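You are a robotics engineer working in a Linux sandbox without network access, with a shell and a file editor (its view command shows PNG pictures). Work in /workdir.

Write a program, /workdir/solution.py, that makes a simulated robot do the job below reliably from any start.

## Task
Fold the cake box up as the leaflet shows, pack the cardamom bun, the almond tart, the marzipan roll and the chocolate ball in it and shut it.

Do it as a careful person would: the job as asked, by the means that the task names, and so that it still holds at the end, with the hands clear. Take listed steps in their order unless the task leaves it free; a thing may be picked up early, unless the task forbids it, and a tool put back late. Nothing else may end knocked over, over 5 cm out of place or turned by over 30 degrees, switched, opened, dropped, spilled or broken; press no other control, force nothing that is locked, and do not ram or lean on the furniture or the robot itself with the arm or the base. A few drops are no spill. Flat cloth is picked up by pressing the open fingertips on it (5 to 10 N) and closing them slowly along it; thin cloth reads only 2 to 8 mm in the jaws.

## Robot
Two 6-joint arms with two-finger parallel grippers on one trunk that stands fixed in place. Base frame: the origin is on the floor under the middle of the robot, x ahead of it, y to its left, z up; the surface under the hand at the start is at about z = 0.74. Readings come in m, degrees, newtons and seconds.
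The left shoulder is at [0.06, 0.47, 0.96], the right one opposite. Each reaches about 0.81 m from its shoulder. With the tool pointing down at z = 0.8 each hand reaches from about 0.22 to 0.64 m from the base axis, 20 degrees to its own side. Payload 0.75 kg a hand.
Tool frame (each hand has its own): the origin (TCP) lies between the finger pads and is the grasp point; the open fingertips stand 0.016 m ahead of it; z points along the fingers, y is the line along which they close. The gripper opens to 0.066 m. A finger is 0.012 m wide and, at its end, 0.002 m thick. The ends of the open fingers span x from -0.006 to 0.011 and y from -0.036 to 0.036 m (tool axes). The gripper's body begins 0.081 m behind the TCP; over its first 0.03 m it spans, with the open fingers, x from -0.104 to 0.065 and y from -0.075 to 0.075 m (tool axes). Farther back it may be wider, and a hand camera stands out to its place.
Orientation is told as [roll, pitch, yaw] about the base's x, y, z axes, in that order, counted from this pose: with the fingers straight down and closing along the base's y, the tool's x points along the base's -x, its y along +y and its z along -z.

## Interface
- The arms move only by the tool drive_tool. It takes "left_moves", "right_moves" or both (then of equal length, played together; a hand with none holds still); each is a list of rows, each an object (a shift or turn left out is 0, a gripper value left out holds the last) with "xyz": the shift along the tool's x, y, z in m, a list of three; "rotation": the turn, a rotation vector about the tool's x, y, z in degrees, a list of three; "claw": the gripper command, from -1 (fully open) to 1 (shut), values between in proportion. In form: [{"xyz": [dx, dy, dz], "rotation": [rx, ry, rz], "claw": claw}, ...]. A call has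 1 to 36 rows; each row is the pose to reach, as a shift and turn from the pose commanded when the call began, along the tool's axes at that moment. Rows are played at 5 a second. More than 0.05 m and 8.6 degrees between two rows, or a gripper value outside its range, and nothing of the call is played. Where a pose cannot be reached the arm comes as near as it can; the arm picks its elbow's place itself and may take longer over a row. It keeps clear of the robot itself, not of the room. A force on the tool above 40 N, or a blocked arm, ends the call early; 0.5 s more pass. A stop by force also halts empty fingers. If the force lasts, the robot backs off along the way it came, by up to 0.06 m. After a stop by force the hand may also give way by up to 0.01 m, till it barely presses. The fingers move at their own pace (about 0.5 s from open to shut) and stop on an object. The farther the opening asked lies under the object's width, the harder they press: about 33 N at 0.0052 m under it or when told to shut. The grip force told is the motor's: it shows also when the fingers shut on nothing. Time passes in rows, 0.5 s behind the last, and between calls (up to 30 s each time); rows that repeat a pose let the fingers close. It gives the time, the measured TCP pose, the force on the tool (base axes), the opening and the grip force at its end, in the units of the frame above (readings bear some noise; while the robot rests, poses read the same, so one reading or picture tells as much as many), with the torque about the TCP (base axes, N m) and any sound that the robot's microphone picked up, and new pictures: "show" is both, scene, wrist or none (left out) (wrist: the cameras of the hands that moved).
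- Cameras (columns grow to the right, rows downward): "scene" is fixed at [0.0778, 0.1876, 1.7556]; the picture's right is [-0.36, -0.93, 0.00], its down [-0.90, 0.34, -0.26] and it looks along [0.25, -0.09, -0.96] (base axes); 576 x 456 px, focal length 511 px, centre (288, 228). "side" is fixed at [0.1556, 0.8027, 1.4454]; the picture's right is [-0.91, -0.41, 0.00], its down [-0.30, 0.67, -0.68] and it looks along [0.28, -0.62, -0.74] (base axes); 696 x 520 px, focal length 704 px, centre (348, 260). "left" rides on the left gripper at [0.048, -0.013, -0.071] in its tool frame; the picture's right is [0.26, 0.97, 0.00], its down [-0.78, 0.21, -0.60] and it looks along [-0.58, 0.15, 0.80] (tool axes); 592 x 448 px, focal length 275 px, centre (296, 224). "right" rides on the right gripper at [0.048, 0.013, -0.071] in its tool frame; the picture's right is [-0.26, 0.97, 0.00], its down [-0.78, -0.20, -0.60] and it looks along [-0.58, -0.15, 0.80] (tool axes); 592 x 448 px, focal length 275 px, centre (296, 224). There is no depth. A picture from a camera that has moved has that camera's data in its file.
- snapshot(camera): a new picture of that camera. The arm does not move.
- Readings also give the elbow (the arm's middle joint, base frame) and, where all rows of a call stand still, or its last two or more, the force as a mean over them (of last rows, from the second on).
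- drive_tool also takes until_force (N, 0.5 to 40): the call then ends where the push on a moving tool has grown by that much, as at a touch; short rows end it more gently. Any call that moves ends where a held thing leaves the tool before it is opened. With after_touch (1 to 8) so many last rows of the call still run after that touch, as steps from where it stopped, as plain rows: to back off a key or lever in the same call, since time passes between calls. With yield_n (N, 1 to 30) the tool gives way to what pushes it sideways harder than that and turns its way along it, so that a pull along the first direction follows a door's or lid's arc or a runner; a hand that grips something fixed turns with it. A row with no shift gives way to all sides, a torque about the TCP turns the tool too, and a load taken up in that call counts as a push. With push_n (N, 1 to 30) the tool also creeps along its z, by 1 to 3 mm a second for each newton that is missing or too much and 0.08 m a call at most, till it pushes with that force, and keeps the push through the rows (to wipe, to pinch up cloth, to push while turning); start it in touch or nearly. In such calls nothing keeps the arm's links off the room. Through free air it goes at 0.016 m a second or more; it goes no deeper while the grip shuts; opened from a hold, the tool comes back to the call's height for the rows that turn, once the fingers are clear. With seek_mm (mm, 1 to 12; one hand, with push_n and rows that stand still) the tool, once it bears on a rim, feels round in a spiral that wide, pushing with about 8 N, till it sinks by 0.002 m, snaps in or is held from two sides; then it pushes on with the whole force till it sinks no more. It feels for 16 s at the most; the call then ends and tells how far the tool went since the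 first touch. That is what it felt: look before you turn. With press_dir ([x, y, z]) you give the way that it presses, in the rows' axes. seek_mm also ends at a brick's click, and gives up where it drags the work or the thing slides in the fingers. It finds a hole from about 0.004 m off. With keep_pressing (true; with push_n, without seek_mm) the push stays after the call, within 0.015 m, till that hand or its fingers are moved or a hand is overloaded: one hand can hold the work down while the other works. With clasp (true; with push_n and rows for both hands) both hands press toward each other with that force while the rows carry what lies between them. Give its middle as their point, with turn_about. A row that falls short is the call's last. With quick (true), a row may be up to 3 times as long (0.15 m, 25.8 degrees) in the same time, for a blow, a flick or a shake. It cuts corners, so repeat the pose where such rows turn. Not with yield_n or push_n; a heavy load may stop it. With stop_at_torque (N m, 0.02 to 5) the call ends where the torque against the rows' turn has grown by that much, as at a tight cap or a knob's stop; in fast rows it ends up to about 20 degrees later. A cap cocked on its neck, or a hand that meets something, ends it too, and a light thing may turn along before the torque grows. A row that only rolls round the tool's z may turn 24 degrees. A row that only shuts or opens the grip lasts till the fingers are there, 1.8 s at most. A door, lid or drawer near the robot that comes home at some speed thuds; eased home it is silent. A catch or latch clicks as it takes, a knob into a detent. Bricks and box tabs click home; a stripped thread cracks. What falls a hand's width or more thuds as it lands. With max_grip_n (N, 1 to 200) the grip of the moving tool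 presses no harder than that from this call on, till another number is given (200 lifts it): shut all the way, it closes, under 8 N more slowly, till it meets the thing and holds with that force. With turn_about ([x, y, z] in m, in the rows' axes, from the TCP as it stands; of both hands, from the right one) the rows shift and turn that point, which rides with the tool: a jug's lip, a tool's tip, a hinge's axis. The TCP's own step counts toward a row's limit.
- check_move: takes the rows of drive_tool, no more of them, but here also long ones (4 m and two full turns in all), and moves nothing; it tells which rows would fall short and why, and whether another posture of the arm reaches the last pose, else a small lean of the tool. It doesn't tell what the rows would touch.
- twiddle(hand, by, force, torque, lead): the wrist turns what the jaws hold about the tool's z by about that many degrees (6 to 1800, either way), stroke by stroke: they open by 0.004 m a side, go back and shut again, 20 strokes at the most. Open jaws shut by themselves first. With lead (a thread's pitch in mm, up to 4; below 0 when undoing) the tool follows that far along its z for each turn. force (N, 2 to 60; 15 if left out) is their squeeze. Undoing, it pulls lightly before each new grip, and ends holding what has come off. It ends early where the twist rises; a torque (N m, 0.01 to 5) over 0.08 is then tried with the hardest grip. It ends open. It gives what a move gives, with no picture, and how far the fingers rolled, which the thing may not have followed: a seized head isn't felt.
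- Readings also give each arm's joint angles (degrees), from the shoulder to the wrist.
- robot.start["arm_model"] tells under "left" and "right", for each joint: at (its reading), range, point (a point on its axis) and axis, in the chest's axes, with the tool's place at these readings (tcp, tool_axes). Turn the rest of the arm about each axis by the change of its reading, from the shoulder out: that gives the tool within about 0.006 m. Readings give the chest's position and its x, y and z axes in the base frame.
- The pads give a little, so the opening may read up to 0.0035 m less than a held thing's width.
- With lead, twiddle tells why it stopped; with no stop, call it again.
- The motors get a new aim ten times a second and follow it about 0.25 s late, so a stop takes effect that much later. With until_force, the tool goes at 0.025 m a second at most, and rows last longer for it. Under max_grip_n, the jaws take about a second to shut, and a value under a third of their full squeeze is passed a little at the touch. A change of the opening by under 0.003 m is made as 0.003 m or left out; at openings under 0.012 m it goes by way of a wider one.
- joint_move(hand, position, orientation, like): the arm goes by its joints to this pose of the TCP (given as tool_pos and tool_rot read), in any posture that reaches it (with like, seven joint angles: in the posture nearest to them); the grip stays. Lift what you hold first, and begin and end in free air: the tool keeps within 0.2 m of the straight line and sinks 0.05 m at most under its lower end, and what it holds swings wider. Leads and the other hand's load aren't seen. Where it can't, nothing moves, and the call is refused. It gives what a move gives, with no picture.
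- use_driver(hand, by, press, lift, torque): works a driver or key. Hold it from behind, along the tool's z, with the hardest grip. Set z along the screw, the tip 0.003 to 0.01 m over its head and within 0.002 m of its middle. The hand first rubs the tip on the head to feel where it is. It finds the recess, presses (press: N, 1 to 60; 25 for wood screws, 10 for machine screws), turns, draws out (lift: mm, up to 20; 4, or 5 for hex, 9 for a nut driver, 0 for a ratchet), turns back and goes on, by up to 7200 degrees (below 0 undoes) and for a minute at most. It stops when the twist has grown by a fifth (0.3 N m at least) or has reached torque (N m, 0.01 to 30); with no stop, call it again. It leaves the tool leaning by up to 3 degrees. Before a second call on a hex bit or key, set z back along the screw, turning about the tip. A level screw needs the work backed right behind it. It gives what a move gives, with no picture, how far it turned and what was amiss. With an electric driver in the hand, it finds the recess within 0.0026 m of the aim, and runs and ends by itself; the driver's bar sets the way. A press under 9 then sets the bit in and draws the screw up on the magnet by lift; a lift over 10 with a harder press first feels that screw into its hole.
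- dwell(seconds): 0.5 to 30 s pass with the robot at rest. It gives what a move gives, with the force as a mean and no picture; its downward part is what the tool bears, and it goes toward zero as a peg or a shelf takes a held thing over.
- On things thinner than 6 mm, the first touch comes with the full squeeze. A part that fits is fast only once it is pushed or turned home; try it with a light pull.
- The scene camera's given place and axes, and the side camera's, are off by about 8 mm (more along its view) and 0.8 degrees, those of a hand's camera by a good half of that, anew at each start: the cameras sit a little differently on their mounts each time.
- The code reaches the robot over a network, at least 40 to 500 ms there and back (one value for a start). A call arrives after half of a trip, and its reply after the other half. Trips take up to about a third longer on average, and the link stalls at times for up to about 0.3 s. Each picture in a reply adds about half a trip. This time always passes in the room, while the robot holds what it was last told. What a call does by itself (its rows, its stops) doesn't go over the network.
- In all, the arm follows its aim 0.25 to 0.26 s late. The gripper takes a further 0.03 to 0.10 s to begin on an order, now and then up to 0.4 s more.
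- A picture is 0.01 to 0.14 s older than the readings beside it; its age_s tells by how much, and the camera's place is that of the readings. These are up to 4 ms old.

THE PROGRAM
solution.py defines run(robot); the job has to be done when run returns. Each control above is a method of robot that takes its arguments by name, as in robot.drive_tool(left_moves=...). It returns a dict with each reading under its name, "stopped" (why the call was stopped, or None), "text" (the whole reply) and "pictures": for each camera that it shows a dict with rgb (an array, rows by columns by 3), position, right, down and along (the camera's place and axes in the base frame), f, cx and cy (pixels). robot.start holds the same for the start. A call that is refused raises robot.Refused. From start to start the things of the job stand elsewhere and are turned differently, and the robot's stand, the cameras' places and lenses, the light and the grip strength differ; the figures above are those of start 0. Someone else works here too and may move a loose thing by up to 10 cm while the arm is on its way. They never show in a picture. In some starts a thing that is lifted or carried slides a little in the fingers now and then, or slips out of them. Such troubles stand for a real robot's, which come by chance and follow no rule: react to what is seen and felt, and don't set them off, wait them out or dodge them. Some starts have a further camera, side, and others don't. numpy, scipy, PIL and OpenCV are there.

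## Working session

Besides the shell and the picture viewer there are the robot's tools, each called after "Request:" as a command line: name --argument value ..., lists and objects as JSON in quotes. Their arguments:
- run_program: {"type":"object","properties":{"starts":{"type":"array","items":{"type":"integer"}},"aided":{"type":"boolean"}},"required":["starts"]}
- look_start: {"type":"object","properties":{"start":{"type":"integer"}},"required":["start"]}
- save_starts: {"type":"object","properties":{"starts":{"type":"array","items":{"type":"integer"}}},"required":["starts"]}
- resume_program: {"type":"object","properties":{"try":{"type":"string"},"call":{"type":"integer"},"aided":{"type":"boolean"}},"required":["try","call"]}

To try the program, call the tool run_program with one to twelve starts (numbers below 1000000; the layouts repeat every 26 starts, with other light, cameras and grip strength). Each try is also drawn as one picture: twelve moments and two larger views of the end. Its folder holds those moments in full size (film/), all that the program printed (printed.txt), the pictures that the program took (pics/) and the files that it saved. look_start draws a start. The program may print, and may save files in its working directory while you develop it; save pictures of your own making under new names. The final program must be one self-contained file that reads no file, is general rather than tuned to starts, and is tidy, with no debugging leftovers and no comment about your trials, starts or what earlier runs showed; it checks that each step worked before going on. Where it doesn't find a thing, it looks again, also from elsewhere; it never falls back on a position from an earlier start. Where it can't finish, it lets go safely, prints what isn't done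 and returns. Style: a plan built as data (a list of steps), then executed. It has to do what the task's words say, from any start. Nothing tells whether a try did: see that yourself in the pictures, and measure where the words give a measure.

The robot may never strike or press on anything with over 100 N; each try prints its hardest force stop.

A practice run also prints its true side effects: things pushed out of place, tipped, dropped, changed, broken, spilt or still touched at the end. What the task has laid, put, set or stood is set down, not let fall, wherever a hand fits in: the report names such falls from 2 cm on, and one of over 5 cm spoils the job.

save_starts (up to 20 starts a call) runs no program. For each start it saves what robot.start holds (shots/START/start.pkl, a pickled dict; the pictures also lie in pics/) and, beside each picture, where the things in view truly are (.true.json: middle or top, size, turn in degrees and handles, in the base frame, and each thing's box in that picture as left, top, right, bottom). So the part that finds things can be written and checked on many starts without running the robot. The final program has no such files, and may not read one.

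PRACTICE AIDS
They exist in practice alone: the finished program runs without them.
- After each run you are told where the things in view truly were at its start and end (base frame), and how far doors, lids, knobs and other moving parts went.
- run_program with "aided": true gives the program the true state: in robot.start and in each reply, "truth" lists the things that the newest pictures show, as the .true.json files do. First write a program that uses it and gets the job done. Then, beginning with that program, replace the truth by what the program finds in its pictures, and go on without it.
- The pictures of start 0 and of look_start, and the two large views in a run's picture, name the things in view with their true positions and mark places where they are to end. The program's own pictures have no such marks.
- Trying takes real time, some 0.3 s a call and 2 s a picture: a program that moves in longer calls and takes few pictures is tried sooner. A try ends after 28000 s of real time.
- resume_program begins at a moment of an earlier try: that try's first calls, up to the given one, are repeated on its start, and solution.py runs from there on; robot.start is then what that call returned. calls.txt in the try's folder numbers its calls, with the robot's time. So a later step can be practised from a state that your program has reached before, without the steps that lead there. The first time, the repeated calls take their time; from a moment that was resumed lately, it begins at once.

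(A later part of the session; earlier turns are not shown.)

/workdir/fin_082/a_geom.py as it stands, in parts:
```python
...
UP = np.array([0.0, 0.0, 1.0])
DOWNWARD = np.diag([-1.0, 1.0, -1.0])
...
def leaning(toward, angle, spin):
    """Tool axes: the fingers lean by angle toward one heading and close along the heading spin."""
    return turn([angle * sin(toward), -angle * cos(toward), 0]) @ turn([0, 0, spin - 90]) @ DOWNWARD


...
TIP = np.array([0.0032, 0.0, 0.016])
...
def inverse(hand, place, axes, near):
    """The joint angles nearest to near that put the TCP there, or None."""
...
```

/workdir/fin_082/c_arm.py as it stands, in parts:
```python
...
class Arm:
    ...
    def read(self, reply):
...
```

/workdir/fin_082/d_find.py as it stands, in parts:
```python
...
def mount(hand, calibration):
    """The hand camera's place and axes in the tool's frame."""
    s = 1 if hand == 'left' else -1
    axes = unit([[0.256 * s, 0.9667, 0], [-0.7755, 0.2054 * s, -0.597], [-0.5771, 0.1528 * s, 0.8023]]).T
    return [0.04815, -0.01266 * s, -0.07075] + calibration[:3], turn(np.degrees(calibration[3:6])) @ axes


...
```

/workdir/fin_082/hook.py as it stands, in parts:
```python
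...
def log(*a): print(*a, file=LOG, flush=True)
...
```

```bash
cd /workdir && sed -n 60,80p fin/t_dry.py; cat > dev/t_ik.py <<'E'
import sys; sys.argv=sys.argv[:1]
exec(open('/workdir/dev/ov.py').read())
park=inverse('right',np.array([.3,-.35,.996]),DOWNWARD,np.array([0,0,0,0,1.5,0]))
print('park',np.degrees(park).round())
for tray in ([.435,-.26],[.40,-.33],[.38,-.25],[.36,-.3],[.48,-.15]):
    place=np.array([*tray,.744])
    axes=leaning(60,20,330); p=place+.27*UP+axes@(TIP-mount('right',np.zeros(6))[0]); q=inverse('right',p-axes@TIP,axes,park); print(tray,'overlook',np.degrees(q).round())
    for spin in range(90,271,30):
        for xy in ([tray[0]-.042,tray[1]-.04],):
            axes=leaning(spin-90,20,spin); qq=inverse('right',np.array([*xy,.75])-axes@TIP,axes,q); print('    ',spin,np.degrees(qq).round())
E
python3 dev/t_ik.py | head -30
```

```text
after('lever_up',lambda j,h,*a:setv(j,**{h.name:j.angle(h.name)+24}))
after('fold_over',lambda j,h,*a:setv(j,**{h.name:88}))
after('swing_ear',lambda j,s,e:setv(j,**{f'{s} {e} ear':80,f'{s} side':76}))
after('wedge_front',lambda j,*a:setv(j,front_wall=42,inner_wall=16))
after('flatten_ears',lambda j,*a:setv(j,left_back_ear=88,right_back_ear=88))
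after('press_ridge',lambda j:setattr(j.rig,'clicks',2)); _b=G['Bearing'].build
def bb(s,row,done=bool):
    if sys._getframe(1).f_code.co_name=='clinch': G['CL']=G.get('CL',0)+1; s.rig.clicks=2*(G['CL']>3)
    _b(s,row,done)
G['Bearing'].build=bb
after('carry',lambda j,goal,side='right':setv(j,**{side+' side':min(88 if j.angle(side+" side")>73 else 66,j.angle(side+" side")+14)}))
TR=np.array([float(v) for v in sys.argv[4:6]] or [.40,-.22])
def find_cake(p,cake,near,reach):
    F.held=2*G['half_sizes'](cake)[1]/1000
    return G['Sighting'](.8,near if reach<50 else np.r_[TR,.744],float(sys.argv[6]) if len(sys.argv)>6 else 30.)
G['_find_cake']=find_cake
G['run'](F)
print(''.join(l for l in open('log.txt') if l.startswith(('--- FAILED','--- NEAR','=== CRASH','Trace','  File','    ')) or 'Error' in l or l.startswith('=== STEP') and '-v' in os.environ.get('V','')),end='')
print('dry',round(F.t),'s',G['P'].n,'calls',os.getcwd())
park [ 27. -16. 119.   0.  77.  27.]
[0.435, -0.26] overlook [ 24.   4. 113.  16.  48. 134.]
     90 [ 33.  22. 129. -42.  16.  72.]
     120 [ 26.  21. 131.   9.   8. -12.]
     150 [ 20.  22. 128.  43.  19. -80.]
     180 [  17.   26.  121.   37.   33. -105.]
     210 [  16.   30.  113.   27.   46. -124.]
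     240 [  19.   34.  104.   18.   57. -143.]
     270 [  23.   36.   99.    9.   64. -162.]
[0.4, -0.33] overlook [ 14.  -6. 125.  19.  49. 122.]
     90 [ 24.  16. 143. -69.   9.  91.]
     120 [  15.   15.  143. -110.   -5.   96.]
     150 [   8.   17.  139.   56.   19. -104.]
     180 [   6.   21.  132.   40.   32. -120.]
     210 [   7.   24.  124.   27.   43. -135.]
     240 [  10.   28.  117.   16.   52. -152.]
     270 [  15.   29.  113.    6.   57. -169.]
[0.38, -0.25] overlook [ 29.  -4. 122.  14.  45. 141.]
     90 [ 41.  18. 137. -55.  16.  93.]
     120 [ 34.  17. 140. -23.   3.  26.]
     150 [ 26.  18. 138.  57.  13. -89.]
     180 [  21.   20.  132.   45.   27. -109.]
     210 [  21.   24.  124.   32.   40. -126.]
     240 [  23.   28.  116.   21.   50. -142.]
     270 [  27.   31.  110.   11.   57. -160.]
[0.36, -0.3] overlook [ 22. -11. 130.  17.  46. 132.]
     90 [ 35.  14. 147. -77.  12. 110.]
     120 [ 26.  13. 149. -38.  -2.  34.]
     150 [  17.   14.  146.   71.   14. -111.]
     180 [  13.   17.  139.   48.   27. -121.]
```

```bash
cd /workdir && for d in runs/083*; do echo -n "${d: -3}: "; grep -h "bring<pack r" $d/log.txt | awk '{printf "%s/%s ", $(NF-1),$NF}'; echo; done; grep -h "^PIN" runs/083*/log.txt | awk '{split($5,a,"=>"); k=$2" "$3; n[k]++; if(a[2]>=7)s[k]++} END{for(k in n) print k, s[k]"/"n[k]}' | sort; grep -h "^PIN" runs/083*/log.txt | awk '{split($5,a,"=>"); k=$4; n[k]++; if(a[2]>=7)s[k]++} END{for(k in n) print k, s[k]"/"n[k]}' | sort
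```

```text
157: 44.8/0.0 47.9/1.8 47.9/1.6 47.9/2.4 47.9/1.2 34.6/1.4 35.3/3.5 35.3/3.8 35.3/3.5 22.0/2.3 22.0/2.0 22.0/2.3 22.0/2.6 30.0/1.8 30.0/1.5 30.0/1.4 30.0/1.7 
158: 44.1/7.7 44.1/3.8 44.1/4.7 44.1/4.1 37.2/1.9 37.2/2.1 37.2/2.5 37.2/1.8 22.2/2.7 22.0/2.1 22.0/2.5 22.0/2.3 30.8/2.0 30.6/0.9 30.6/1.6 30.6/1.4 
160: 44.8/3.8 45.1/4.6 45.1/4.3 45.1/4.0 37.5/2.1 37.5/1.9 37.5/2.3 37.5/2.3 21.3/3.6 21.3/3.7 21.3/3.7 21.3/3.2 28.6/3.4 28.8/4.6 28.8/4.5 28.8/4.1 
161: 47.8/2.0 47.8/1.8 47.8/2.4 47.8/2.0 36.5/2.5 36.5/2.4 36.5/2.4 36.5/3.2 22.6/2.2 22.3/2.0 22.3/1.8 22.3/2.3 30.2/2.4 30.2/2.0 30.2/2.5 30.2/2.4 
163: 46.8/1.8 46.8/2.3 46.8/2.7 46.8/1.9 36.5/3.1 36.0/2.5 36.1/2.5 36.1/2.8 22.0/2.0 21.8/2.6 21.8/2.4 21.8/2.4 30.2/2.0 30.2/1.9 30.2/2.0 30.2/1.8 
166: 
167: 45.2/0.8 44.5/3.8 44.7/3.6 44.7/3.5 44.7/3.8 34.5/3.2 34.8/3.6 34.8/2.8 34.8/3.0 22.0/1.8 22.0/2.5 22.0/2.0 22.0/1.9 29.5/2.1 29.5/2.4 29.5/2.1 29.5/2.3 
171: 44.3/8.8 43.9/3.8 42.3/2.7 42.9/4.5 45.2/2.8 45.2/2.6 48.5/1.4 48.5/1.2 44.5/2.6 44.5/3.3 46.1/2.3 47.3/0.8 
173: 
175: 47.4/2.5 47.4/2.1 47.4/2.1 47.4/2.2 36.8/1.8 36.8/1.4 36.8/1.6 36.8/1.5 21.9/2.3 21.9/2.4 21.9/2.7 21.9/2.8 26.0/10.6 26.5/4.4 26.5/4.6 26.5/4.2 
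179: 46.8/2.8 46.5/1.7 46.5/2.3 46.5/2.4 38.7/1.3 38.4/1.5 38.4/0.9 38.4/0.9 21.4/3.4 21.1/3.3 21.1/2.4 21.1/2.5 31.0/1.2 31.0/1.1 31.0/1.7 31.0/1.4 
181: 48.3/1.1 48.3/2.0 48.3/2.0 48.3/2.0 37.8/1.6 37.5/2.1 37.8/2.4 37.8/2.2 22.2/2.3 22.2/2.9 22.2/2.7 22.2/2.2 30.0/2.4 30.0/2.9 30.0/2.9 30.0/2.8 
f - 13/28
iw - 13/19
ls - 12/32
lw - 12/17
rs - 7/35
rs S 1/28
rw - 10/13
rw S /3
11 6/26
8 30/57
9 32/92
```

```bash
cd /workdir && for d in runs/083*; do echo -n "${d: -3}: "; grep -h "^PIN" $d/log.txt | awk '{split($5,a,"=>"); if($2!=p) printf "| %s ", $2; p=$2; printf "%s%.0f ", ($3=="S"?"s":""), a[2]}'; echo; done; for d in runs/083*; do echo -n "${d: -3}: "; grep "^=== STEP" $d/log.txt | awk '{t=substr($NF,2); if(NR>1) printf "%d ", t-p; p=t} END{print "T",p}'; done
```

```text
157: | rs 0 s0 0 s0 3 | rw 3 23 | f 2 14 | ls 3 13 | lw 17 | iw 12 
158: | rs s0 0 s4 15 | rw s5 19 | f 1 15 | ls 4 18 | lw 0 8 | iw 0 9 
160: | rs 1 15 | f 3 16 | ls 14 | lw 16 | iw 9 
161: | rs 0 s0 0 s0 13 | rw 17 | f 0 1 14 | ls 7 19 | lw 15 | iw 13 
163: | rs s0 0 s0 0 s4 12 | rw 20 | f 2 15 | ls 7 17 | lw 7 19 | iw 13 
166: | rs 13 | rw 20 | f 12 | ls 1 0 8 | lw 18 | iw 8 19 
167: | rs s0 0 s0 0 s0 0 s0 0 s0 0 s0 0 s0 0 s0 0 s0 0 s0 0 s1 0 s1 1 s2 12 | rw s3 16 | f 7 9 | ls 0 0 0 0 4 16 | lw 16 | iw 11 
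171: | rs 2 s8 | rw 5 22 | f 0 13 | ls 0 0 0 6 17 | lw 6 18 | iw 4 14 
173: | rs 1 | rw 8 | f 0 0 5 13 | ls 14 | lw 10 | iw 0 2 14 
175: | rs s0 0 s0 0 s0 2 | rw 8 | f 0 0 6 18 | ls 4 14 | lw 15 | iw 11 
179: | rs s6 19 | rw s6 22 | f 6 20 | ls 4 16 | lw 7 19 | iw 12 
181: | rs 0 s1 2 | rw 6 | f 1 15 | ls 1 0 4 17 | lw 0 11 | iw 0 1 13 
157: 83 469 430 427 204 261 60 117 59 36 46 55 64 52 119 53 71 82 49 49 91 T 2877
158: 89 362 208 204 200 297 107 76 49 38 64 36 42 52 119 55 77 54 46 46 55 T 2276
160: 79 249 251 157 167 162 49 60 42 36 40 35 37 46 100 50 66 47 46 49 49 T 1817
161: 78 311 205 172 191 167 46 58 38 37 41 30 37 66 98 49 65 46 89 40 47 T 1911
163: 72 317 178 119 142 176 50 50 35 30 36 27 46 39 90 43 62 42 45 37 45 T 1681
166: 84 206 221 186 201 173 94 67 44 36 45 34 50 69 T 1510
167: 72 1016 174 158 276 176 36 50 34 30 32 27 33 54 89 45 62 74 78 38 43 T 2597
171: 72 202 224 149 210 243 77 134 35 28 85 26 33 41 122 44 62 T 1787
173: 71 356 159 205 103 140 105 55 35 73 137 41 49 40 T 1569
175: 80 419 250 207 155 319 40 99 41 33 98 30 37 45 110 51 67 46 48 51 49 T 2275
179: 78 201 143 153 155 183 52 59 41 34 41 34 39 45 112 0 68 48 45 48 47 T 1626
181: 82 313 261 195 283 368 136 113 47 36 62 33 38 49 111 51 71 47 71 42 50 T 2459
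```

```bash
cd /workdir && grep -n "^PIN rs" runs/083_start167/log.txt | sed -n '1,4p;19,24p'; awk '/^PIN rs/{c++} c==3' runs/083_start167/log.txt | grep -v FIT | cut -c1-150 | head -40;  echo; awk '/^PIN rs/{c++} c==0' runs/083_start166/log.txt | grep -E "pinch_up|seat|build" | cut -c1-150 | head -40
```

```text
80:PIN rs S 9 0.0=>0.0 351 193 -7
99:PIN rs - 8 0.0=>0.1 351 194 -8
117:PIN rs S 11 0.1=>0.0 348 195 -8
135:PIN rs - 9 0.0=>0.1 346 196 -8
436:PIN rs S 9 0.1=>0.1 301 217 -7
458:PIN rs - 8 0.1=>0.0 299 219 -8
475:PIN rs S 11 0.0=>1.1 297 219 -8
493:PIN rs - 9 1.1=>0.2 294 220 -8
515:PIN rs S 8 0.2=>0.6 290 222 -8
535:PIN rs - 11 0.6=>1.3 289 222 -8
PIN rs S 11 0.1=>0.0 348 195 -8
  209 travel<land l 226.1 [84.3 0.1 70.4] e -1.3 0.2 -2.8 / 0.2 0.5 0.1 ff 0 0 0 F -17 9 1 b -6 w 66.0 0.0
GLANCE l 210 t226 348 196 -8 d -2.9 0.4 0.1  
  212 land<seat l 227.7 [87.1 -0.8 13.2] e -0.0 -1.0 0.3 / -0.1 -0.1 -0.5 ff 0 0 0 F 4 -3 4 b -0 w 63.0 0.0
  214 land<seat l 228.9 [86.5 -0.1 2.9] e -0.7 -0.4 -0.1 / -0.0 -0.0 -0.5 ff 0 0 0 F 5 -3 5 b 1 w 63.0 0.0
  216 build<seat l 229.9 [86.7 0.1 2.6] e -0.2 -0.3 -0.1 / 0.2 -0.3 -0.6 ff 0 0 -17 F 4 -4 24 b 22 w 63.5 1.3
  218 pinch_up<pinch_up l 230.9 [86.7 0.0 2.6] e -0.3 -0.3 0.2 / 0.2 -1.0 -0.6 ff 0 0 -19 F -15 5 21 b 10 w 63.3 0.4
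  220 pinch_up<pinch_up l 231.9 [86.9 -0.3 2.4] e -0.0 -0.7 -0.1 / 0.5 -0.8 -0.8 ff 0 0 -22 F -18 5 25 b 16 w 63.5 1.6
  222 pinch_up<pinch_up l 234.3 [87.2 -0.2 2.5] e -0.1 -0.8 -0.2 / 0.6 -0.5 -1.2 ff 0 0 -22 F 10 -7 24 b 29 w 57.8 7.4
  224 pinch_up<pinch_up l 236.3 [87.2 -0.2 2.8] e -0.3 -0.7 -0.2 / 0.2 -0.4 -1.0 ff 0 0 -20 F 10 -5 18 b 25 w 57.5 8.5
  226 pinch_up<pinch_up l 238.2 [86.8 -0.1 3.1] e -0.7 -0.5 -0.2 / 0.0 -0.0 -0.9 ff 0 0 -19 F 16 -8 15 b 24 w 57.3 7.1
  228 pinch_up<pinch_up l 240.0 [86.5 0.2 2.9] e -5.9 0.5 -2.4 / -0.3 1.0 0.5 ff 0 0 -19 F 11 -6 15 b 23 w 46.7 0.1
  230 unseat<pinch_up l 241.4 [81.6 0.6 2.6] e -5.8 0.1 -0.5 / 0.7 0.2 -0.9 ff 0 0 -11 F -20 8 17 b 6 w 66.0 0.0
  232 <genexpr><ease l 243.2 [87.4 -0.2 81.1] e -0.0 -0.5 -2.1 / 0.4 0.4 -0.4 ff 0 0 0 F -4 2 -8 b -3 w 66.0 0.0
  235 travel<look l 246.3 [5.1 0.3 122.5] e -1.3 0.3 2.5 / -0.3 -0.4 -0.3 ff 0 0 0 F 10 -9 -3 b 3 w 66.0 0.1
--- unseat<pinch_up 237 t246 346 197 -8 d -2.9 0.2 -0.0  

  58 build<hold_down l 97.0 [-1.6 198.7 2.6] e -1.6 -1.3 -0.4 / -0.1 0.0 -0.4 ff 0 0 -10 F 5 -3 18 b 13 w 0.0 23.4
  67 build<hold_down r 107.4 [-1.5 -160.1 2.6] e -1.5 -0.1 -0.4 / -0.2 0.0 0.3 ff 0 0 -10 F 7 8 17 b 17 w 0.0 23.1
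  90 land<seat l 135.6 [87.2 -1.1 11.8] e 0.0 -1.0 -1.3 / -0.1 0.2 0.1 ff 0 0 0 F 2 -2 5 b 0 w 62.9 0.0
  92 land<seat l 137.3 [87.5 -1.2 3.0] e 0.1 -1.1 -0.1 / -0.1 0.2 0.1 ff 0 0 0 F 1 -0 7 b 2 w 62.6 0.0
  94 build<seat l 138.8 [87.7 -1.1 2.7] e 0.5 -1.2 -0.0 / -0.2 -0.4 -0.2 ff 0 0 -17 F 2 -1 23 b 26 w 62.9 0.6
  96 pinch_up<pinch_up l 140.2 [87.6 -1.1 2.8] e 0.4 -1.3 0.1 / 0.3 -0.6 -0.4 ff 0 0 -15 F -11 8 17 b 9 w 62.9 0.1
  98 pinch_up<pinch_up l 141.8 [87.6 -1.1 2.7] e 0.4 -1.3 0.2 / 0.3 -0.8 -0.5 ff 0 0 -19 F -11 5 21 b 15 w 62.9 0.2
  100 pinch_up<pinch_up l 143.3 [87.5 -1.1 2.6] e 0.3 -1.4 0.2 / 0.4 -0.9 -0.6 ff 0 0 -22 F -14 7 25 b 17 w 62.9 1.3
  102 pinch_up<pinch_up l 144.9 [87.4 -1.0 2.7] e 0.4 -1.4 0.3 / 0.4 -1.0 -0.7 ff 0 0 -23 F -8 2 27 b 23 w 63.2 0.9
  104 pinch_up<pinch_up l 146.5 [87.4 -1.0 2.7] e 0.3 -1.5 0.4 / 0.5 -1.1 -0.8 ff 0 0 -24 F -15 7 26 b 18 w 63.2 1.0
  106 pinch_up<pinch_up l 148.0 [87.6 -0.9 2.6] e 0.5 -1.5 0.4 / 0.5 -1.4 -1.0 ff 0 0 -24 F -7 1 28 b 23 w 63.2 1.4
  108 pinch_up<pinch_up l 149.6 [87.4 -0.9 2.7] e 0.4 -1.4 0.4 / 0.7 -1.2 -1.0 ff 0 0 -24 F -14 6 26 b 18 w 63.2 1.3
  110 pinch_up<pinch_up l 151.1 [87.5 -1.0 2.7] e 0.5 -1.4 0.6 / 0.7 -1.5 -0.9 ff 0 0 -25 F -13 6 29 b 22 w 63.2 1.7
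  112 pinch_up<pinch_up l 152.6 [88.6 -0.7 2.7] e 1.3 -1.3 0.7 / 1.0 -1.5 -1.1 ff 0 0 -25 F -18 9 28 b 19 w 62.6 0.1
  114 pinch_up<pinch_up l 155.5 [89.3 -0.8 2.6] e 1.7 -1.3 0.5 / 0.4 -1.4 -1.1 ff 0 0 -24 F 11 -10 27 b 35 w 57.0 8.7
  116 pinch_up<pinch_up l 157.8 [89.3 -0.8 2.9] e 1.8 -1.3 0.1 / -0.1 -0.6 -1.0 ff 0 0 -19 F 16 -12 15 b 25 w 56.7 7.3
  118 pinch_up<pinch_up l 160.1 [88.2 -0.4 3.1] e 0.7 -0.5 -0.2 / -0.3 0.0 -0.3 ff 0 0 -18 F 16 -10 13 b 22 w 56.4 7.0
  120 pinch_up<pinch_up l 162.9 [86.1 0.2 3.2] e -1.5 0.6 -0.6 / -0.5 0.5 0.6 ff 0 0 -19 F 16 -9 15 b 24 w 55.8 8.6
  122 pinch_up<pinch_up l 164.6 [84.7 0.7 3.4] e -3.0 1.4 -1.2 / -1.1 1.5 1.2 ff 0 0 -19 F 16 -9 15 b 23 w 54.6 5.1
  124 pinch_up<pinch_up l 166.8 [83.9 1.0 3.4] e -3.3 2.0 -1.4 / -1.1 1.7 1.8 ff 0 0 -20 F 13 -8 14 b 22 w 54.2 8.0
  126 pinch_up<pinch_up l 168.7 [83.5 0.9 3.6] e -3.6 2.1 -1.5 / -1.7 1.9 2.1 ff 0 0 -21 F 12 -6 17 b 24 w 53.6 7.2
  128 unseat<pinch_up l 171.1 [82.4 0.4 2.7] e -5.0 -0.0 -0.5 / 0.5 0.4 -0.6 ff 0 0 -11 F -18 11 18 b 8 w 66.0 0.1
--- unseat<pinch_up 135 t177 369 172 5 d -2.3 0.2 0.4 rs13 
```

```bash
cd /workdir; cat dev/x4.py | head -40; python3 - <<'E'
import re,glob
# per pinch: rounds of the tilt loop, tilt error, squeeze width, result
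for d in sorted(glob.glob('runs/083*')):
    L=open(d+'/log.txt').read().split('\n'); cur=[]; out=[]
    for l in L:
        if 'build<seat' in l and (not cur or 'pinch_up' in cur[-1]): cur=[l]
        elif 'pinch_up<pinch_up' in l and 'unseat' not in l: cur.append(l)
        elif l.startswith('PIN'):
            p=l.split()
            if p[1]=='rs' and p[2]=='-' and float(p[4].split('=>')[0])<2:
                W=[float(x.split()[-2]) for x in cur[1:]]; k=next((i for i,w in enumerate(W) if w<W[0]-2.5),len(W)-1)
                e=cur[k].split('/')[1].split()[1]
                out.append(f"{k}r e{e} w{W[k]:.0f} n{len(W)-k-1}>{p[4].split('=>')[1]}")
            cur=[]
    print(d[-3:],' | '.join(out))
E
```

```text
COUNT=[0]
def pinch_up(job, hinge, squeeze, top):
    COUNT[0]+=1; v=(int(abs(P.start['left_tool_pos'][0])*1e4)+COUNT[0])%4; high,fast=v&1,v>>1
    arm, span, lean = job.arms['left'], hinge.length + 4, -1.6; before=P.state()[SLOT[hinge.name]]
    width = min(JAWS, span + 5)
    bearing = seat(job, hinge, 24, 4, lean, width)
    unloaded = arm.torque @ arm.tips()[1][:, 0]; o=[]
    drop=lambda: -arm.tips()[1][2, 1] * hinge.outer * width
    last=-9
    for _ in range(12):
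        d=drop(); tq=(arm.torque @ arm.tips()[1][:, 0] - unloaded)*hinge.outer; o+=[f'{d:.1f}:{tq:.1f}']
        if d > 3.3 or lean<-5.5 or d > 2.2 and abs(tq) > 0.55: break
        lean -= np.clip(0.6 * (2.6 - d), 0.4, 0.8)
        bearing.go([(lean, width, None)], hold=1, gain=0.3)
    bearing.go([(lean, w, span - 10) for w in np.linspace(width, span, 3)], hold=6, grip=9)
    o=o[-3:]+[f'a{lean:.1f} | {arm.width-span:.1f}/{arm.squeeze:.0f} d{drop():.1f} z{job.local(arm.finger(hinge.outer))[2]:.1f} |']
    bearing.go([(a, arm.width, None) for a in ramp(lean, 2, 4)], chunk=9); lean=2
    if high: bearing.go([(lean, arm.width, span-10)], hold=4, grip=16); o+=[f'({arm.width-span:.1f}/{arm.squeeze:.0f})']
    for goal in ramp(lean, top, 2 if fast else 6):
        if arm.width < span - 8 or arm.width < span - 6 and arm.squeeze < 2: break
        bearing.go([(a, arm.width, None) for a in ramp(lean, goal, 6 if lean < 10 and not fast else 3)], chunk=9)
        lean = goal; o+=[f'{arm.width-span:.1f}/{arm.squeeze:.0f}']
    unseat(job, hinge, bearing, max(lean, 1))
    log('PIN', short(hinge.name), 'H' if high else '-', 'F' if fast else '-', f'{before:.1f}=>{P.state()[SLOT[hinge.name]]:.1f}', *o)
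_lr=lid_rise
def lid_rise(job):
    r=_lr(job); log('  RISE %.1f'%r); return r
UNTIL=3000
157 4r e-1.7 w58 n2>0.0 | 4r e-1.2 w61 n2>0.1 | 4r e-1.6 w58 n4>3.4
158 2r e-0.6 w59 n3>0.5
160 5r e0.6 w48 n0>1.2
161 1r e0.1 w61 n3>0.1 | 3r e-0.7 w60 n3>0.0 | 9r e-1.7 w58 n6>13.2
163 4r e-1.4 w58 n2>0.0 | 5r e-1.2 w59 n3>0.1
166 9r e-1.5 w57 n6>13.1
167 2r e-0.5 w57 n2>0.1 | 2r e-0.8 w58 n3>0.1 | 2r e-0.6 w57 n3>0.0 | 3r e-1.0 w57 n3>0.1 | 3r e-0.8 w57 n2>0.2 | 2r e-0.5 w56 n3>0.0 | 2r e-0.5 w57 n2>0.1 | 2r e-0.5 w57 n3>0.1 | 2r e-0.3 w58 n3>0.1 | 2r e-0.4 w57 n3>0.0 | 2r e-0.5 w58 n3>0.2 | 2r e-0.4 w56 n3>1.3
171 8r e-1.0 w58 n4>2.5
173 9r e-1.5 w56 n3>0.6
175 2r e-0.4 w57 n3>0.1 | 4r e-1.0 w58 n3>0.1 | 3r e0.1 w61 n1>1.9
179 
181 2r e-0.8 w57 n3>0.1 | 2r e-0.3 w57 n4>2.0
```

```bash
cd /workdir && for d in runs/082*; do grep -h "^PIN [rl]s" $d/log.txt | awk -v d=${d: -3} '{split($5,a,"=>"); if(a[1]<2) print d,$0}' ; done | sed 's/PIN //' | cut -c1-130 | head -70
```

```text
130 rs - F 0.0=>0.1 2.2:-0.7 2.6:-0.5 2.6:-0.8 a-3.6 | 0.2/8 d2.3 z0.7 | -11.4/0
130 rs H F 0.1=>0.1 1.6:0.0 2.1:-0.7 2.4:-0.7 a-2.6 | 1.9/10 d2.0 z1.0 | (1.5/16) -10.7/0
130 rs - - 0.1=>2.4 2.1:-0.9 2.1:-0.7 2.4:-0.9 a-3.6 | -0.7/6 d2.2 z0.7 | -1.5/8 -2.5/9 -10.8/0
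130 ls H F 0.0=>4.7 2.1:-0.2 2.4:-0.5 2.9:-0.7 a-3.0 | 0.2/9 d2.7 z-0.3 | (-1.9/16) -2.7/14 -13.3/0
133 rs - F 0.0=>0.1 1.9:-0.5 2.1:-0.6 2.6:-0.6 a-3.7 | -0.3/9 d2.5 z0.3 | -10.6/0
133 rs H F 0.1=>0.0 1.5:0.0 2.1:-1.2 2.4:-1.1 a-2.7 | 1.3/9 d2.2 z0.6 | (0.9/16) -10.7/0
133 rs - - 0.0=>0.1 1.7:-0.8 2.0:-0.7 2.2:-0.6 a-3.3 | 0.9/8 d2.0 z0.5 | 0.5/7 -9.4/0
133 rs H - 0.1=>0.1 1.8:0.0 2.1:-1.1 2.5:-1.1 a-2.5 | 3.0/8 d1.9 z0.8 | (2.6/16) 2.3/15 -10.3/0
133 rs - F 0.1=>0.1 1.6:0.0 2.2:-1.2 a-2.2 | 1.0/9 d1.7 z0.9 | -8.4/0
133 rs H F 0.1=>0.1 2.7:-0.3 2.8:-0.5 3.0:-1.4 a-4.3 | -0.7/8 d2.7 z0.1 | (-1.1/15) -11.5/0
133 rs - - 0.1=>0.1 2.0:-0.9 2.1:-0.5 2.5:-0.7 a-3.2 | 0.6/7 d1.9 z0.5 | 0.0/9 -8.7/0
133 rs H - 0.1=>0.1 1.6:-1.1 2.0:-1.0 2.4:-0.9 a-3.3 | 0.0/8 d2.0 z0.7 | (-0.4/16) -0.7/16 -11.0/0
133 rs - F 0.1=>0.1 1.7:0.0 2.0:-0.8 2.4:-0.7 a-2.5 | 2.0/6 d2.0 z0.4 | -8.4/0
133 rs H F 0.1=>0.5 1.5:0.0 2.0:-1.2 2.4:-1.1 a-2.7 | 0.7/8 d1.9 z0.7 | (0.3/16) -11.2/0
133 rs - - 0.5=>0.1 1.2:0.0 1.8:-0.9 2.3:-0.8 a-2.9 | 0.5/6 d1.7 z1.0 | 0.0/9 -10.3/0
133 rs H - 0.1=>0.1 1.7:0.0 2.2:-1.2 2.3:-1.0 a-2.5 | 1.8/9 d2.0 z0.5 | (1.4/16) 1.1/16 -10.4/0
133 rs - F 0.1=>0.1 1.0:0.0 1.6:-1.2 2.3:-1.0 a-3.0 | 0.2/7 d1.8 z0.8 | -10.3/0
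133 rs H F 0.1=>0.5 1.9:-0.3 2.2:-0.6 2.6:-0.7 a-3.5 | -0.2/8 d2.3 z0.4 | (-0.6/16) -11.4/0
133 rs - - 0.5=>0.2 2.7:0.2 2.9:-0.4 3.0:-1.2 a-3.9 | 0.9/8 d2.6 z0.1 | 0.3/7 -8.7/0
133 rs H - 0.2=>0.6 1.4:0.0 1.7:-0.7 2.4:-0.7 a-2.8 | 1.1/9 d2.2 z0.8 | (0.7/16) 0.3/15 -10.4/0
133 rs - F 0.6=>0.6 2.2:-0.8 2.3:-0.4 2.6:-0.6 a-3.6 | 0.7/8 d2.6 z0.0 | -9.1/0
133 rs H F 0.6=>0.6 1.7:-0.9 2.2:-0.8 2.6:-0.8 a-3.3 | 0.2/6 d2.6 z0.1 | (-0.3/16) -8.6/0
133 rs - - 0.6=>1.4 1.9:-1.1 2.1:-1.1 2.6:-1.0 a-3.2 | 1.3/6 d2.2 z0.5 | 0.7/9 -0.3/6 -11.0/0
133 rs H - 1.4=>1.0 2.0:-0.8 2.2:-0.5 2.5:-0.6 a-3.2 | 0.0/6 d2.0 z0.8 | (-0.6/16) -7.4/7 -11.1/0
133 rs - F 1.0=>1.5 1.9:0.0 2.2:-1.1 2.5:-1.0 a-2.4 | 3.5/6 d2.1 z0.6 | -10.2/0
133 rs H F 1.5=>1.9 1.4:0.0 2.2:-1.1 2.5:-1.0 a-2.7 | 1.9/7 d2.2 z0.6 | (1.4/16) -11.4/0
133 rs - - 1.9=>12.8 1.9:0.0 2.2:-1.0 2.3:-0.9 a-2.4 | 2.2/9 d1.8 z1.1 | 1.7/7 1.4/6 1.1/5 0.0/6 -1.3/6 -10.2/0
133 ls H - 0.3=>6.8 1.8:-0.0 1.8:-0.3 2.3:-0.6 a-2.6 | 0.5/9 d2.3 z0.8 | (-2.0/16) -2.2/15 -2.6/14 -2.9/16 -3.2/15 -10.4/0
136 rs H - 0.0=>0.1 1.6:-0.8 1.9:-0.8 2.6:-0.8 a-3.4 | -0.5/9 d2.0 z1.1 | (-0.9/15) -1.2/15 -10.9/0
136 rs - F 0.1=>0.0 1.1:0.0 2.2:-1.0 a-2.4 | 0.3/6 d1.8 z1.3 | -10.8/0
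136 rs H F 0.0=>0.1 1.3:0.0 2.1:-0.9 2.5:-0.8 a-2.8 | 1.5/8 d1.7 z1.4 | (1.1/15) -10.5/0
136 rs - - 0.1=>0.1 1.5:0.0 1.7:-1.0 2.4:-0.8 a-2.8 | 1.3/8 d2.0 z1.1 | 0.9/7 -8.5/0
136 rs H - 0.1=>0.2 1.3:0.0 1.9:-1.1 2.2:-0.9 a-2.8 | 0.6/9 d1.9 z1.3 | (-3.3/15) -9.6/0
136 rs - F 0.2=>0.0 1.1:0.0 2.1:-0.9 2.4:-0.7 a-2.8 | -0.9/5 d2.1 z1.1 | -9.4/0
136 rs H F 0.0=>0.1 1.7:-1.0 1.9:-0.9 2.3:-0.9 a-3.3 | 0.5/6 d2.3 z0.8 | (0.0/15) -11.5/0
136 rs - - 0.1=>0.2 2.6:-0.3 2.8:-0.4 2.8:-0.9 a-4.0 | 0.3/8 d2.8 z0.6 | -0.2/7 -10.4/0
136 rs H - 0.2=>0.2 2.3:-0.5 2.5:-0.5 2.9:-1.1 a-4.1 | 0.1/9 d2.6 z0.5 | (-0.4/15) -0.6/15 -10.9/0
136 rs - F 0.2=>0.0 2.4:0.0 2.7:-0.4 2.9:-1.0 a-4.5 | -1.3/8 d2.5 z0.8 | -11.3/0
136 rs H F 0.0=>1.2 2.6:-0.3 2.6:-0.2 2.8:-0.9 a-4.3 | -0.2/8 d2.4 z0.9 | (-0.6/15) -11.1/0
136 rs - - 1.2=>0.1 1.3:0.0 2.1:-1.0 2.3:-0.9 a-2.8 | 2.6/8 d2.2 z1.1 | 2.1/7 -9.4/0
136 rs H - 0.1=>0.9 2.6:-0.3 2.8:-0.3 3.0:-1.8 a-4.3 | 0.0/5 d2.7 z0.5 | (-0.5/16) -10.2/0
136 rs - F 0.9=>0.0 2.5:-0.2 2.6:-0.2 2.9:-0.9 a-3.6 | 1.3/9 d2.4 z0.6 | -10.5/0
136 rs H F 0.0=>0.4 1.1:0.0 2.4:-0.9 a-2.4 | -0.2/8 d1.9 z1.3 | (-0.6/16) -11.7/0
136 rs - - 0.4=>1.0 2.0:-0.6 2.2:-0.7 2.8:-1.0 a-3.2 | 1.0/8 d2.2 z1.0 | 0.6/6 -0.4/9 -10.2/0
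136 rs H - 1.0=>2.2 2.1:-0.9 2.2:-0.5 2.6:-0.8 a-3.6 | -0.9/8 d2.4 z0.9 | (-1.3/15) -1.5/15 -2.0/14 -11.1/0
136 ls - - 0.0=>7.8 2.0:-0.1 2.5:-0.2 2.9:-1.2 a-2.9 | 0.6/9 d2.4 z0.8 | 0.3/7 -0.1/6 -0.5/9 -0.9/7 -10.8/0
138 rs H F 0.0=>0.1 1.3:0.0 1.7:-0.8 2.6:-0.9 a-2.9 | 3.3/7 d2.2 z0.9 | (3.0/14) -10.7/0
138 rs - - 0.1=>1.1 1.6:-1.0 2.0:-0.9 2.2:-0.8 a-3.4 | 0.2/7 d2.1 z1.1 | -0.1/8 -0.7/7 -9.1/0
138 rs H - 1.1=>1.1 1.7:-1.1 2.0:-0.9 2.2:-0.8 a-3.4 | -0.1/7 d2.1 z1.1 | (-0.7/15) -0.9/14 -11.3/0
138 rs - F 1.1=>5.1 1.1:0.0 2.2:-0.8 a-2.4 | 0.5/8 d1.5 z1.7 | -1.2/7 -11.9/0
138 ls - F 0.6=>8.2 2.1:-0.1 2.6:-0.2 3.0:-1.1 a-3.6 | -0.9/8 d2.9 z0.3 | -1.8/7 -10.2/0
139 rs H F 0.0=>0.1 2.0:0.0 2.2:-1.1 2.4:-1.2 a-2.4 | 2.5/8 d1.9 z1.2 | (2.2/14) -10.6/0
139 rs - - 0.1=>8.0 1.9:-1.1 2.0:-0.7 2.4:-0.8 a-3.1 | 1.2/6 d2.3 z0.9 | 0.6/8 0.3/7 -0.3/9 -0.7/8 -9.4/0
139 ls - - 0.2=>14.8 2.3:-0.0 2.7:-0.3 2.8:-0.8 a-3.1 | 0.1/9 d2.2 z0.5 | -0.3/8 -0.7/6 -1.1/9 -1.5/8 -2.0/6 -2.6/8
142 rs H F 0.0=>2.3 2.6:-0.2 2.8:-0.3 3.0:-1.7 a-3.6 | -3.6/8 d2.6 z0.5 | (-3.9/16) -7.5/12 -11.7/0
142 ls H - 0.0=>10.4 1.4:-0.0 1.7:-0.6 2.4:-0.8 a-2.8 | 0.6/8 d2.0 z0.9 | (0.2/16) -0.1/15 -0.5/14 -1.2/16 -2.6/14 -4.3/14 -11.7/0
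143 rs - - 0.0=>12.1 2.4:-0.5 2.4:-0.5 2.8:-0.9 a-4.4 | -0.1/7 d2.8 z0.3 | -0.7/7 -1.2/8 -1.8/8 -2.9/7 -3.2/8 -8.5/0
143 ls - - 0.9=>14.7 2.1:-0.0 2.3:-0.1 2.8:-0.6 a-3.0 | 0.2/8 d2.6 z0.3 | -0.4/8 -0.7/7 -0.9/8 -1.5/7 -1.8/8 -2.3/8
144 rs - - 0.0=>0.3 2.0:-0.7 2.3:-0.5 2.6:-0.6 a-3.7 | -1.8/6 d2.7 z0.5 | -2.5/9 -3.6/10 -10.9/0
144 rs H - 0.3=>0.0 2.6:-0.2 2.8:-0.5 3.1:-1.9 a-4.0 | -1.4/9 d2.9 z0.3 | (-1.8/16) -6.9/9 -10.4/0
144 rs - F 0.0=>0.2 2.4:-0.5 2.9:-0.5 3.0:-1.8 a-4.0 | -1.0/8 d2.7 z0.7 | -9.8/0
144 rs H F 0.2=>1.2 2.6:-0.0 2.7:-0.0 3.0:-1.4 a-3.9 | 0.1/6 d2.7 z0.5 | (-0.3/16) -11.5/0
144 rs - - 1.2=>1.3 2.3:-0.3 2.5:-0.4 3.0:-0.7 a-3.6 | -0.5/7 d2.7 z0.7 | -1.0/5 -2.7/9 -10.6/0
144 rs H - 1.3=>4.9 1.9:-0.9 2.1:-0.8 2.6:-0.9 a-3.0 | 0.1/5 d2.5 z0.8 | (-0.5/16) -6.5/10 -7.3/9 -7.3/16 -7.3/16 -11.3/0
144 ls - F 0.2=>4.8 2.5:-0.2 2.8:-0.5 3.1:-1.4 a-3.2 | -3.2/6 d2.6 z1.1 | -4.0/8 -10.6/0
148 rs - - 0.0=>2.6 2.2:-0.2 2.6:-0.4 2.7:-1.6 a-4.5 | -1.7/5 d2.5 z0.8 | -2.2/8 -2.4/7 -9.6/0
148 ls - - 0.0=>0.4 2.3:-0.0 2.9:-0.3 3.1:-0.7 a-3.2 | 1.3/8 d2.8 z0.3 | 0.8/6 0.5/9 -10.8/0
148 ls H - 0.4=>10.1 1.6:-0.0 1.6:-0.5 2.5:-0.9 a-2.7 | 0.0/9 d2.5 z0.5 | (-0.4/15) -0.7/15 -1.1/13 -1.4/16 -1.7/15 -5.6/12 -12.4/
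150 rs - F 0.0=>0.0 2.1:-0.6 2.3:-0.3 2.8:-0.6 a-4.5 | -0.2/8 d2.3 z-1.1 | -9.2/0
150 rs H F 0.0=>0.0 2.8:0.0 2.9:-0.3 3.4:-1.1 a-5.8 | -3.5/8 d2.7 z-1.3 | (-5.0/14) -11.5/0
```

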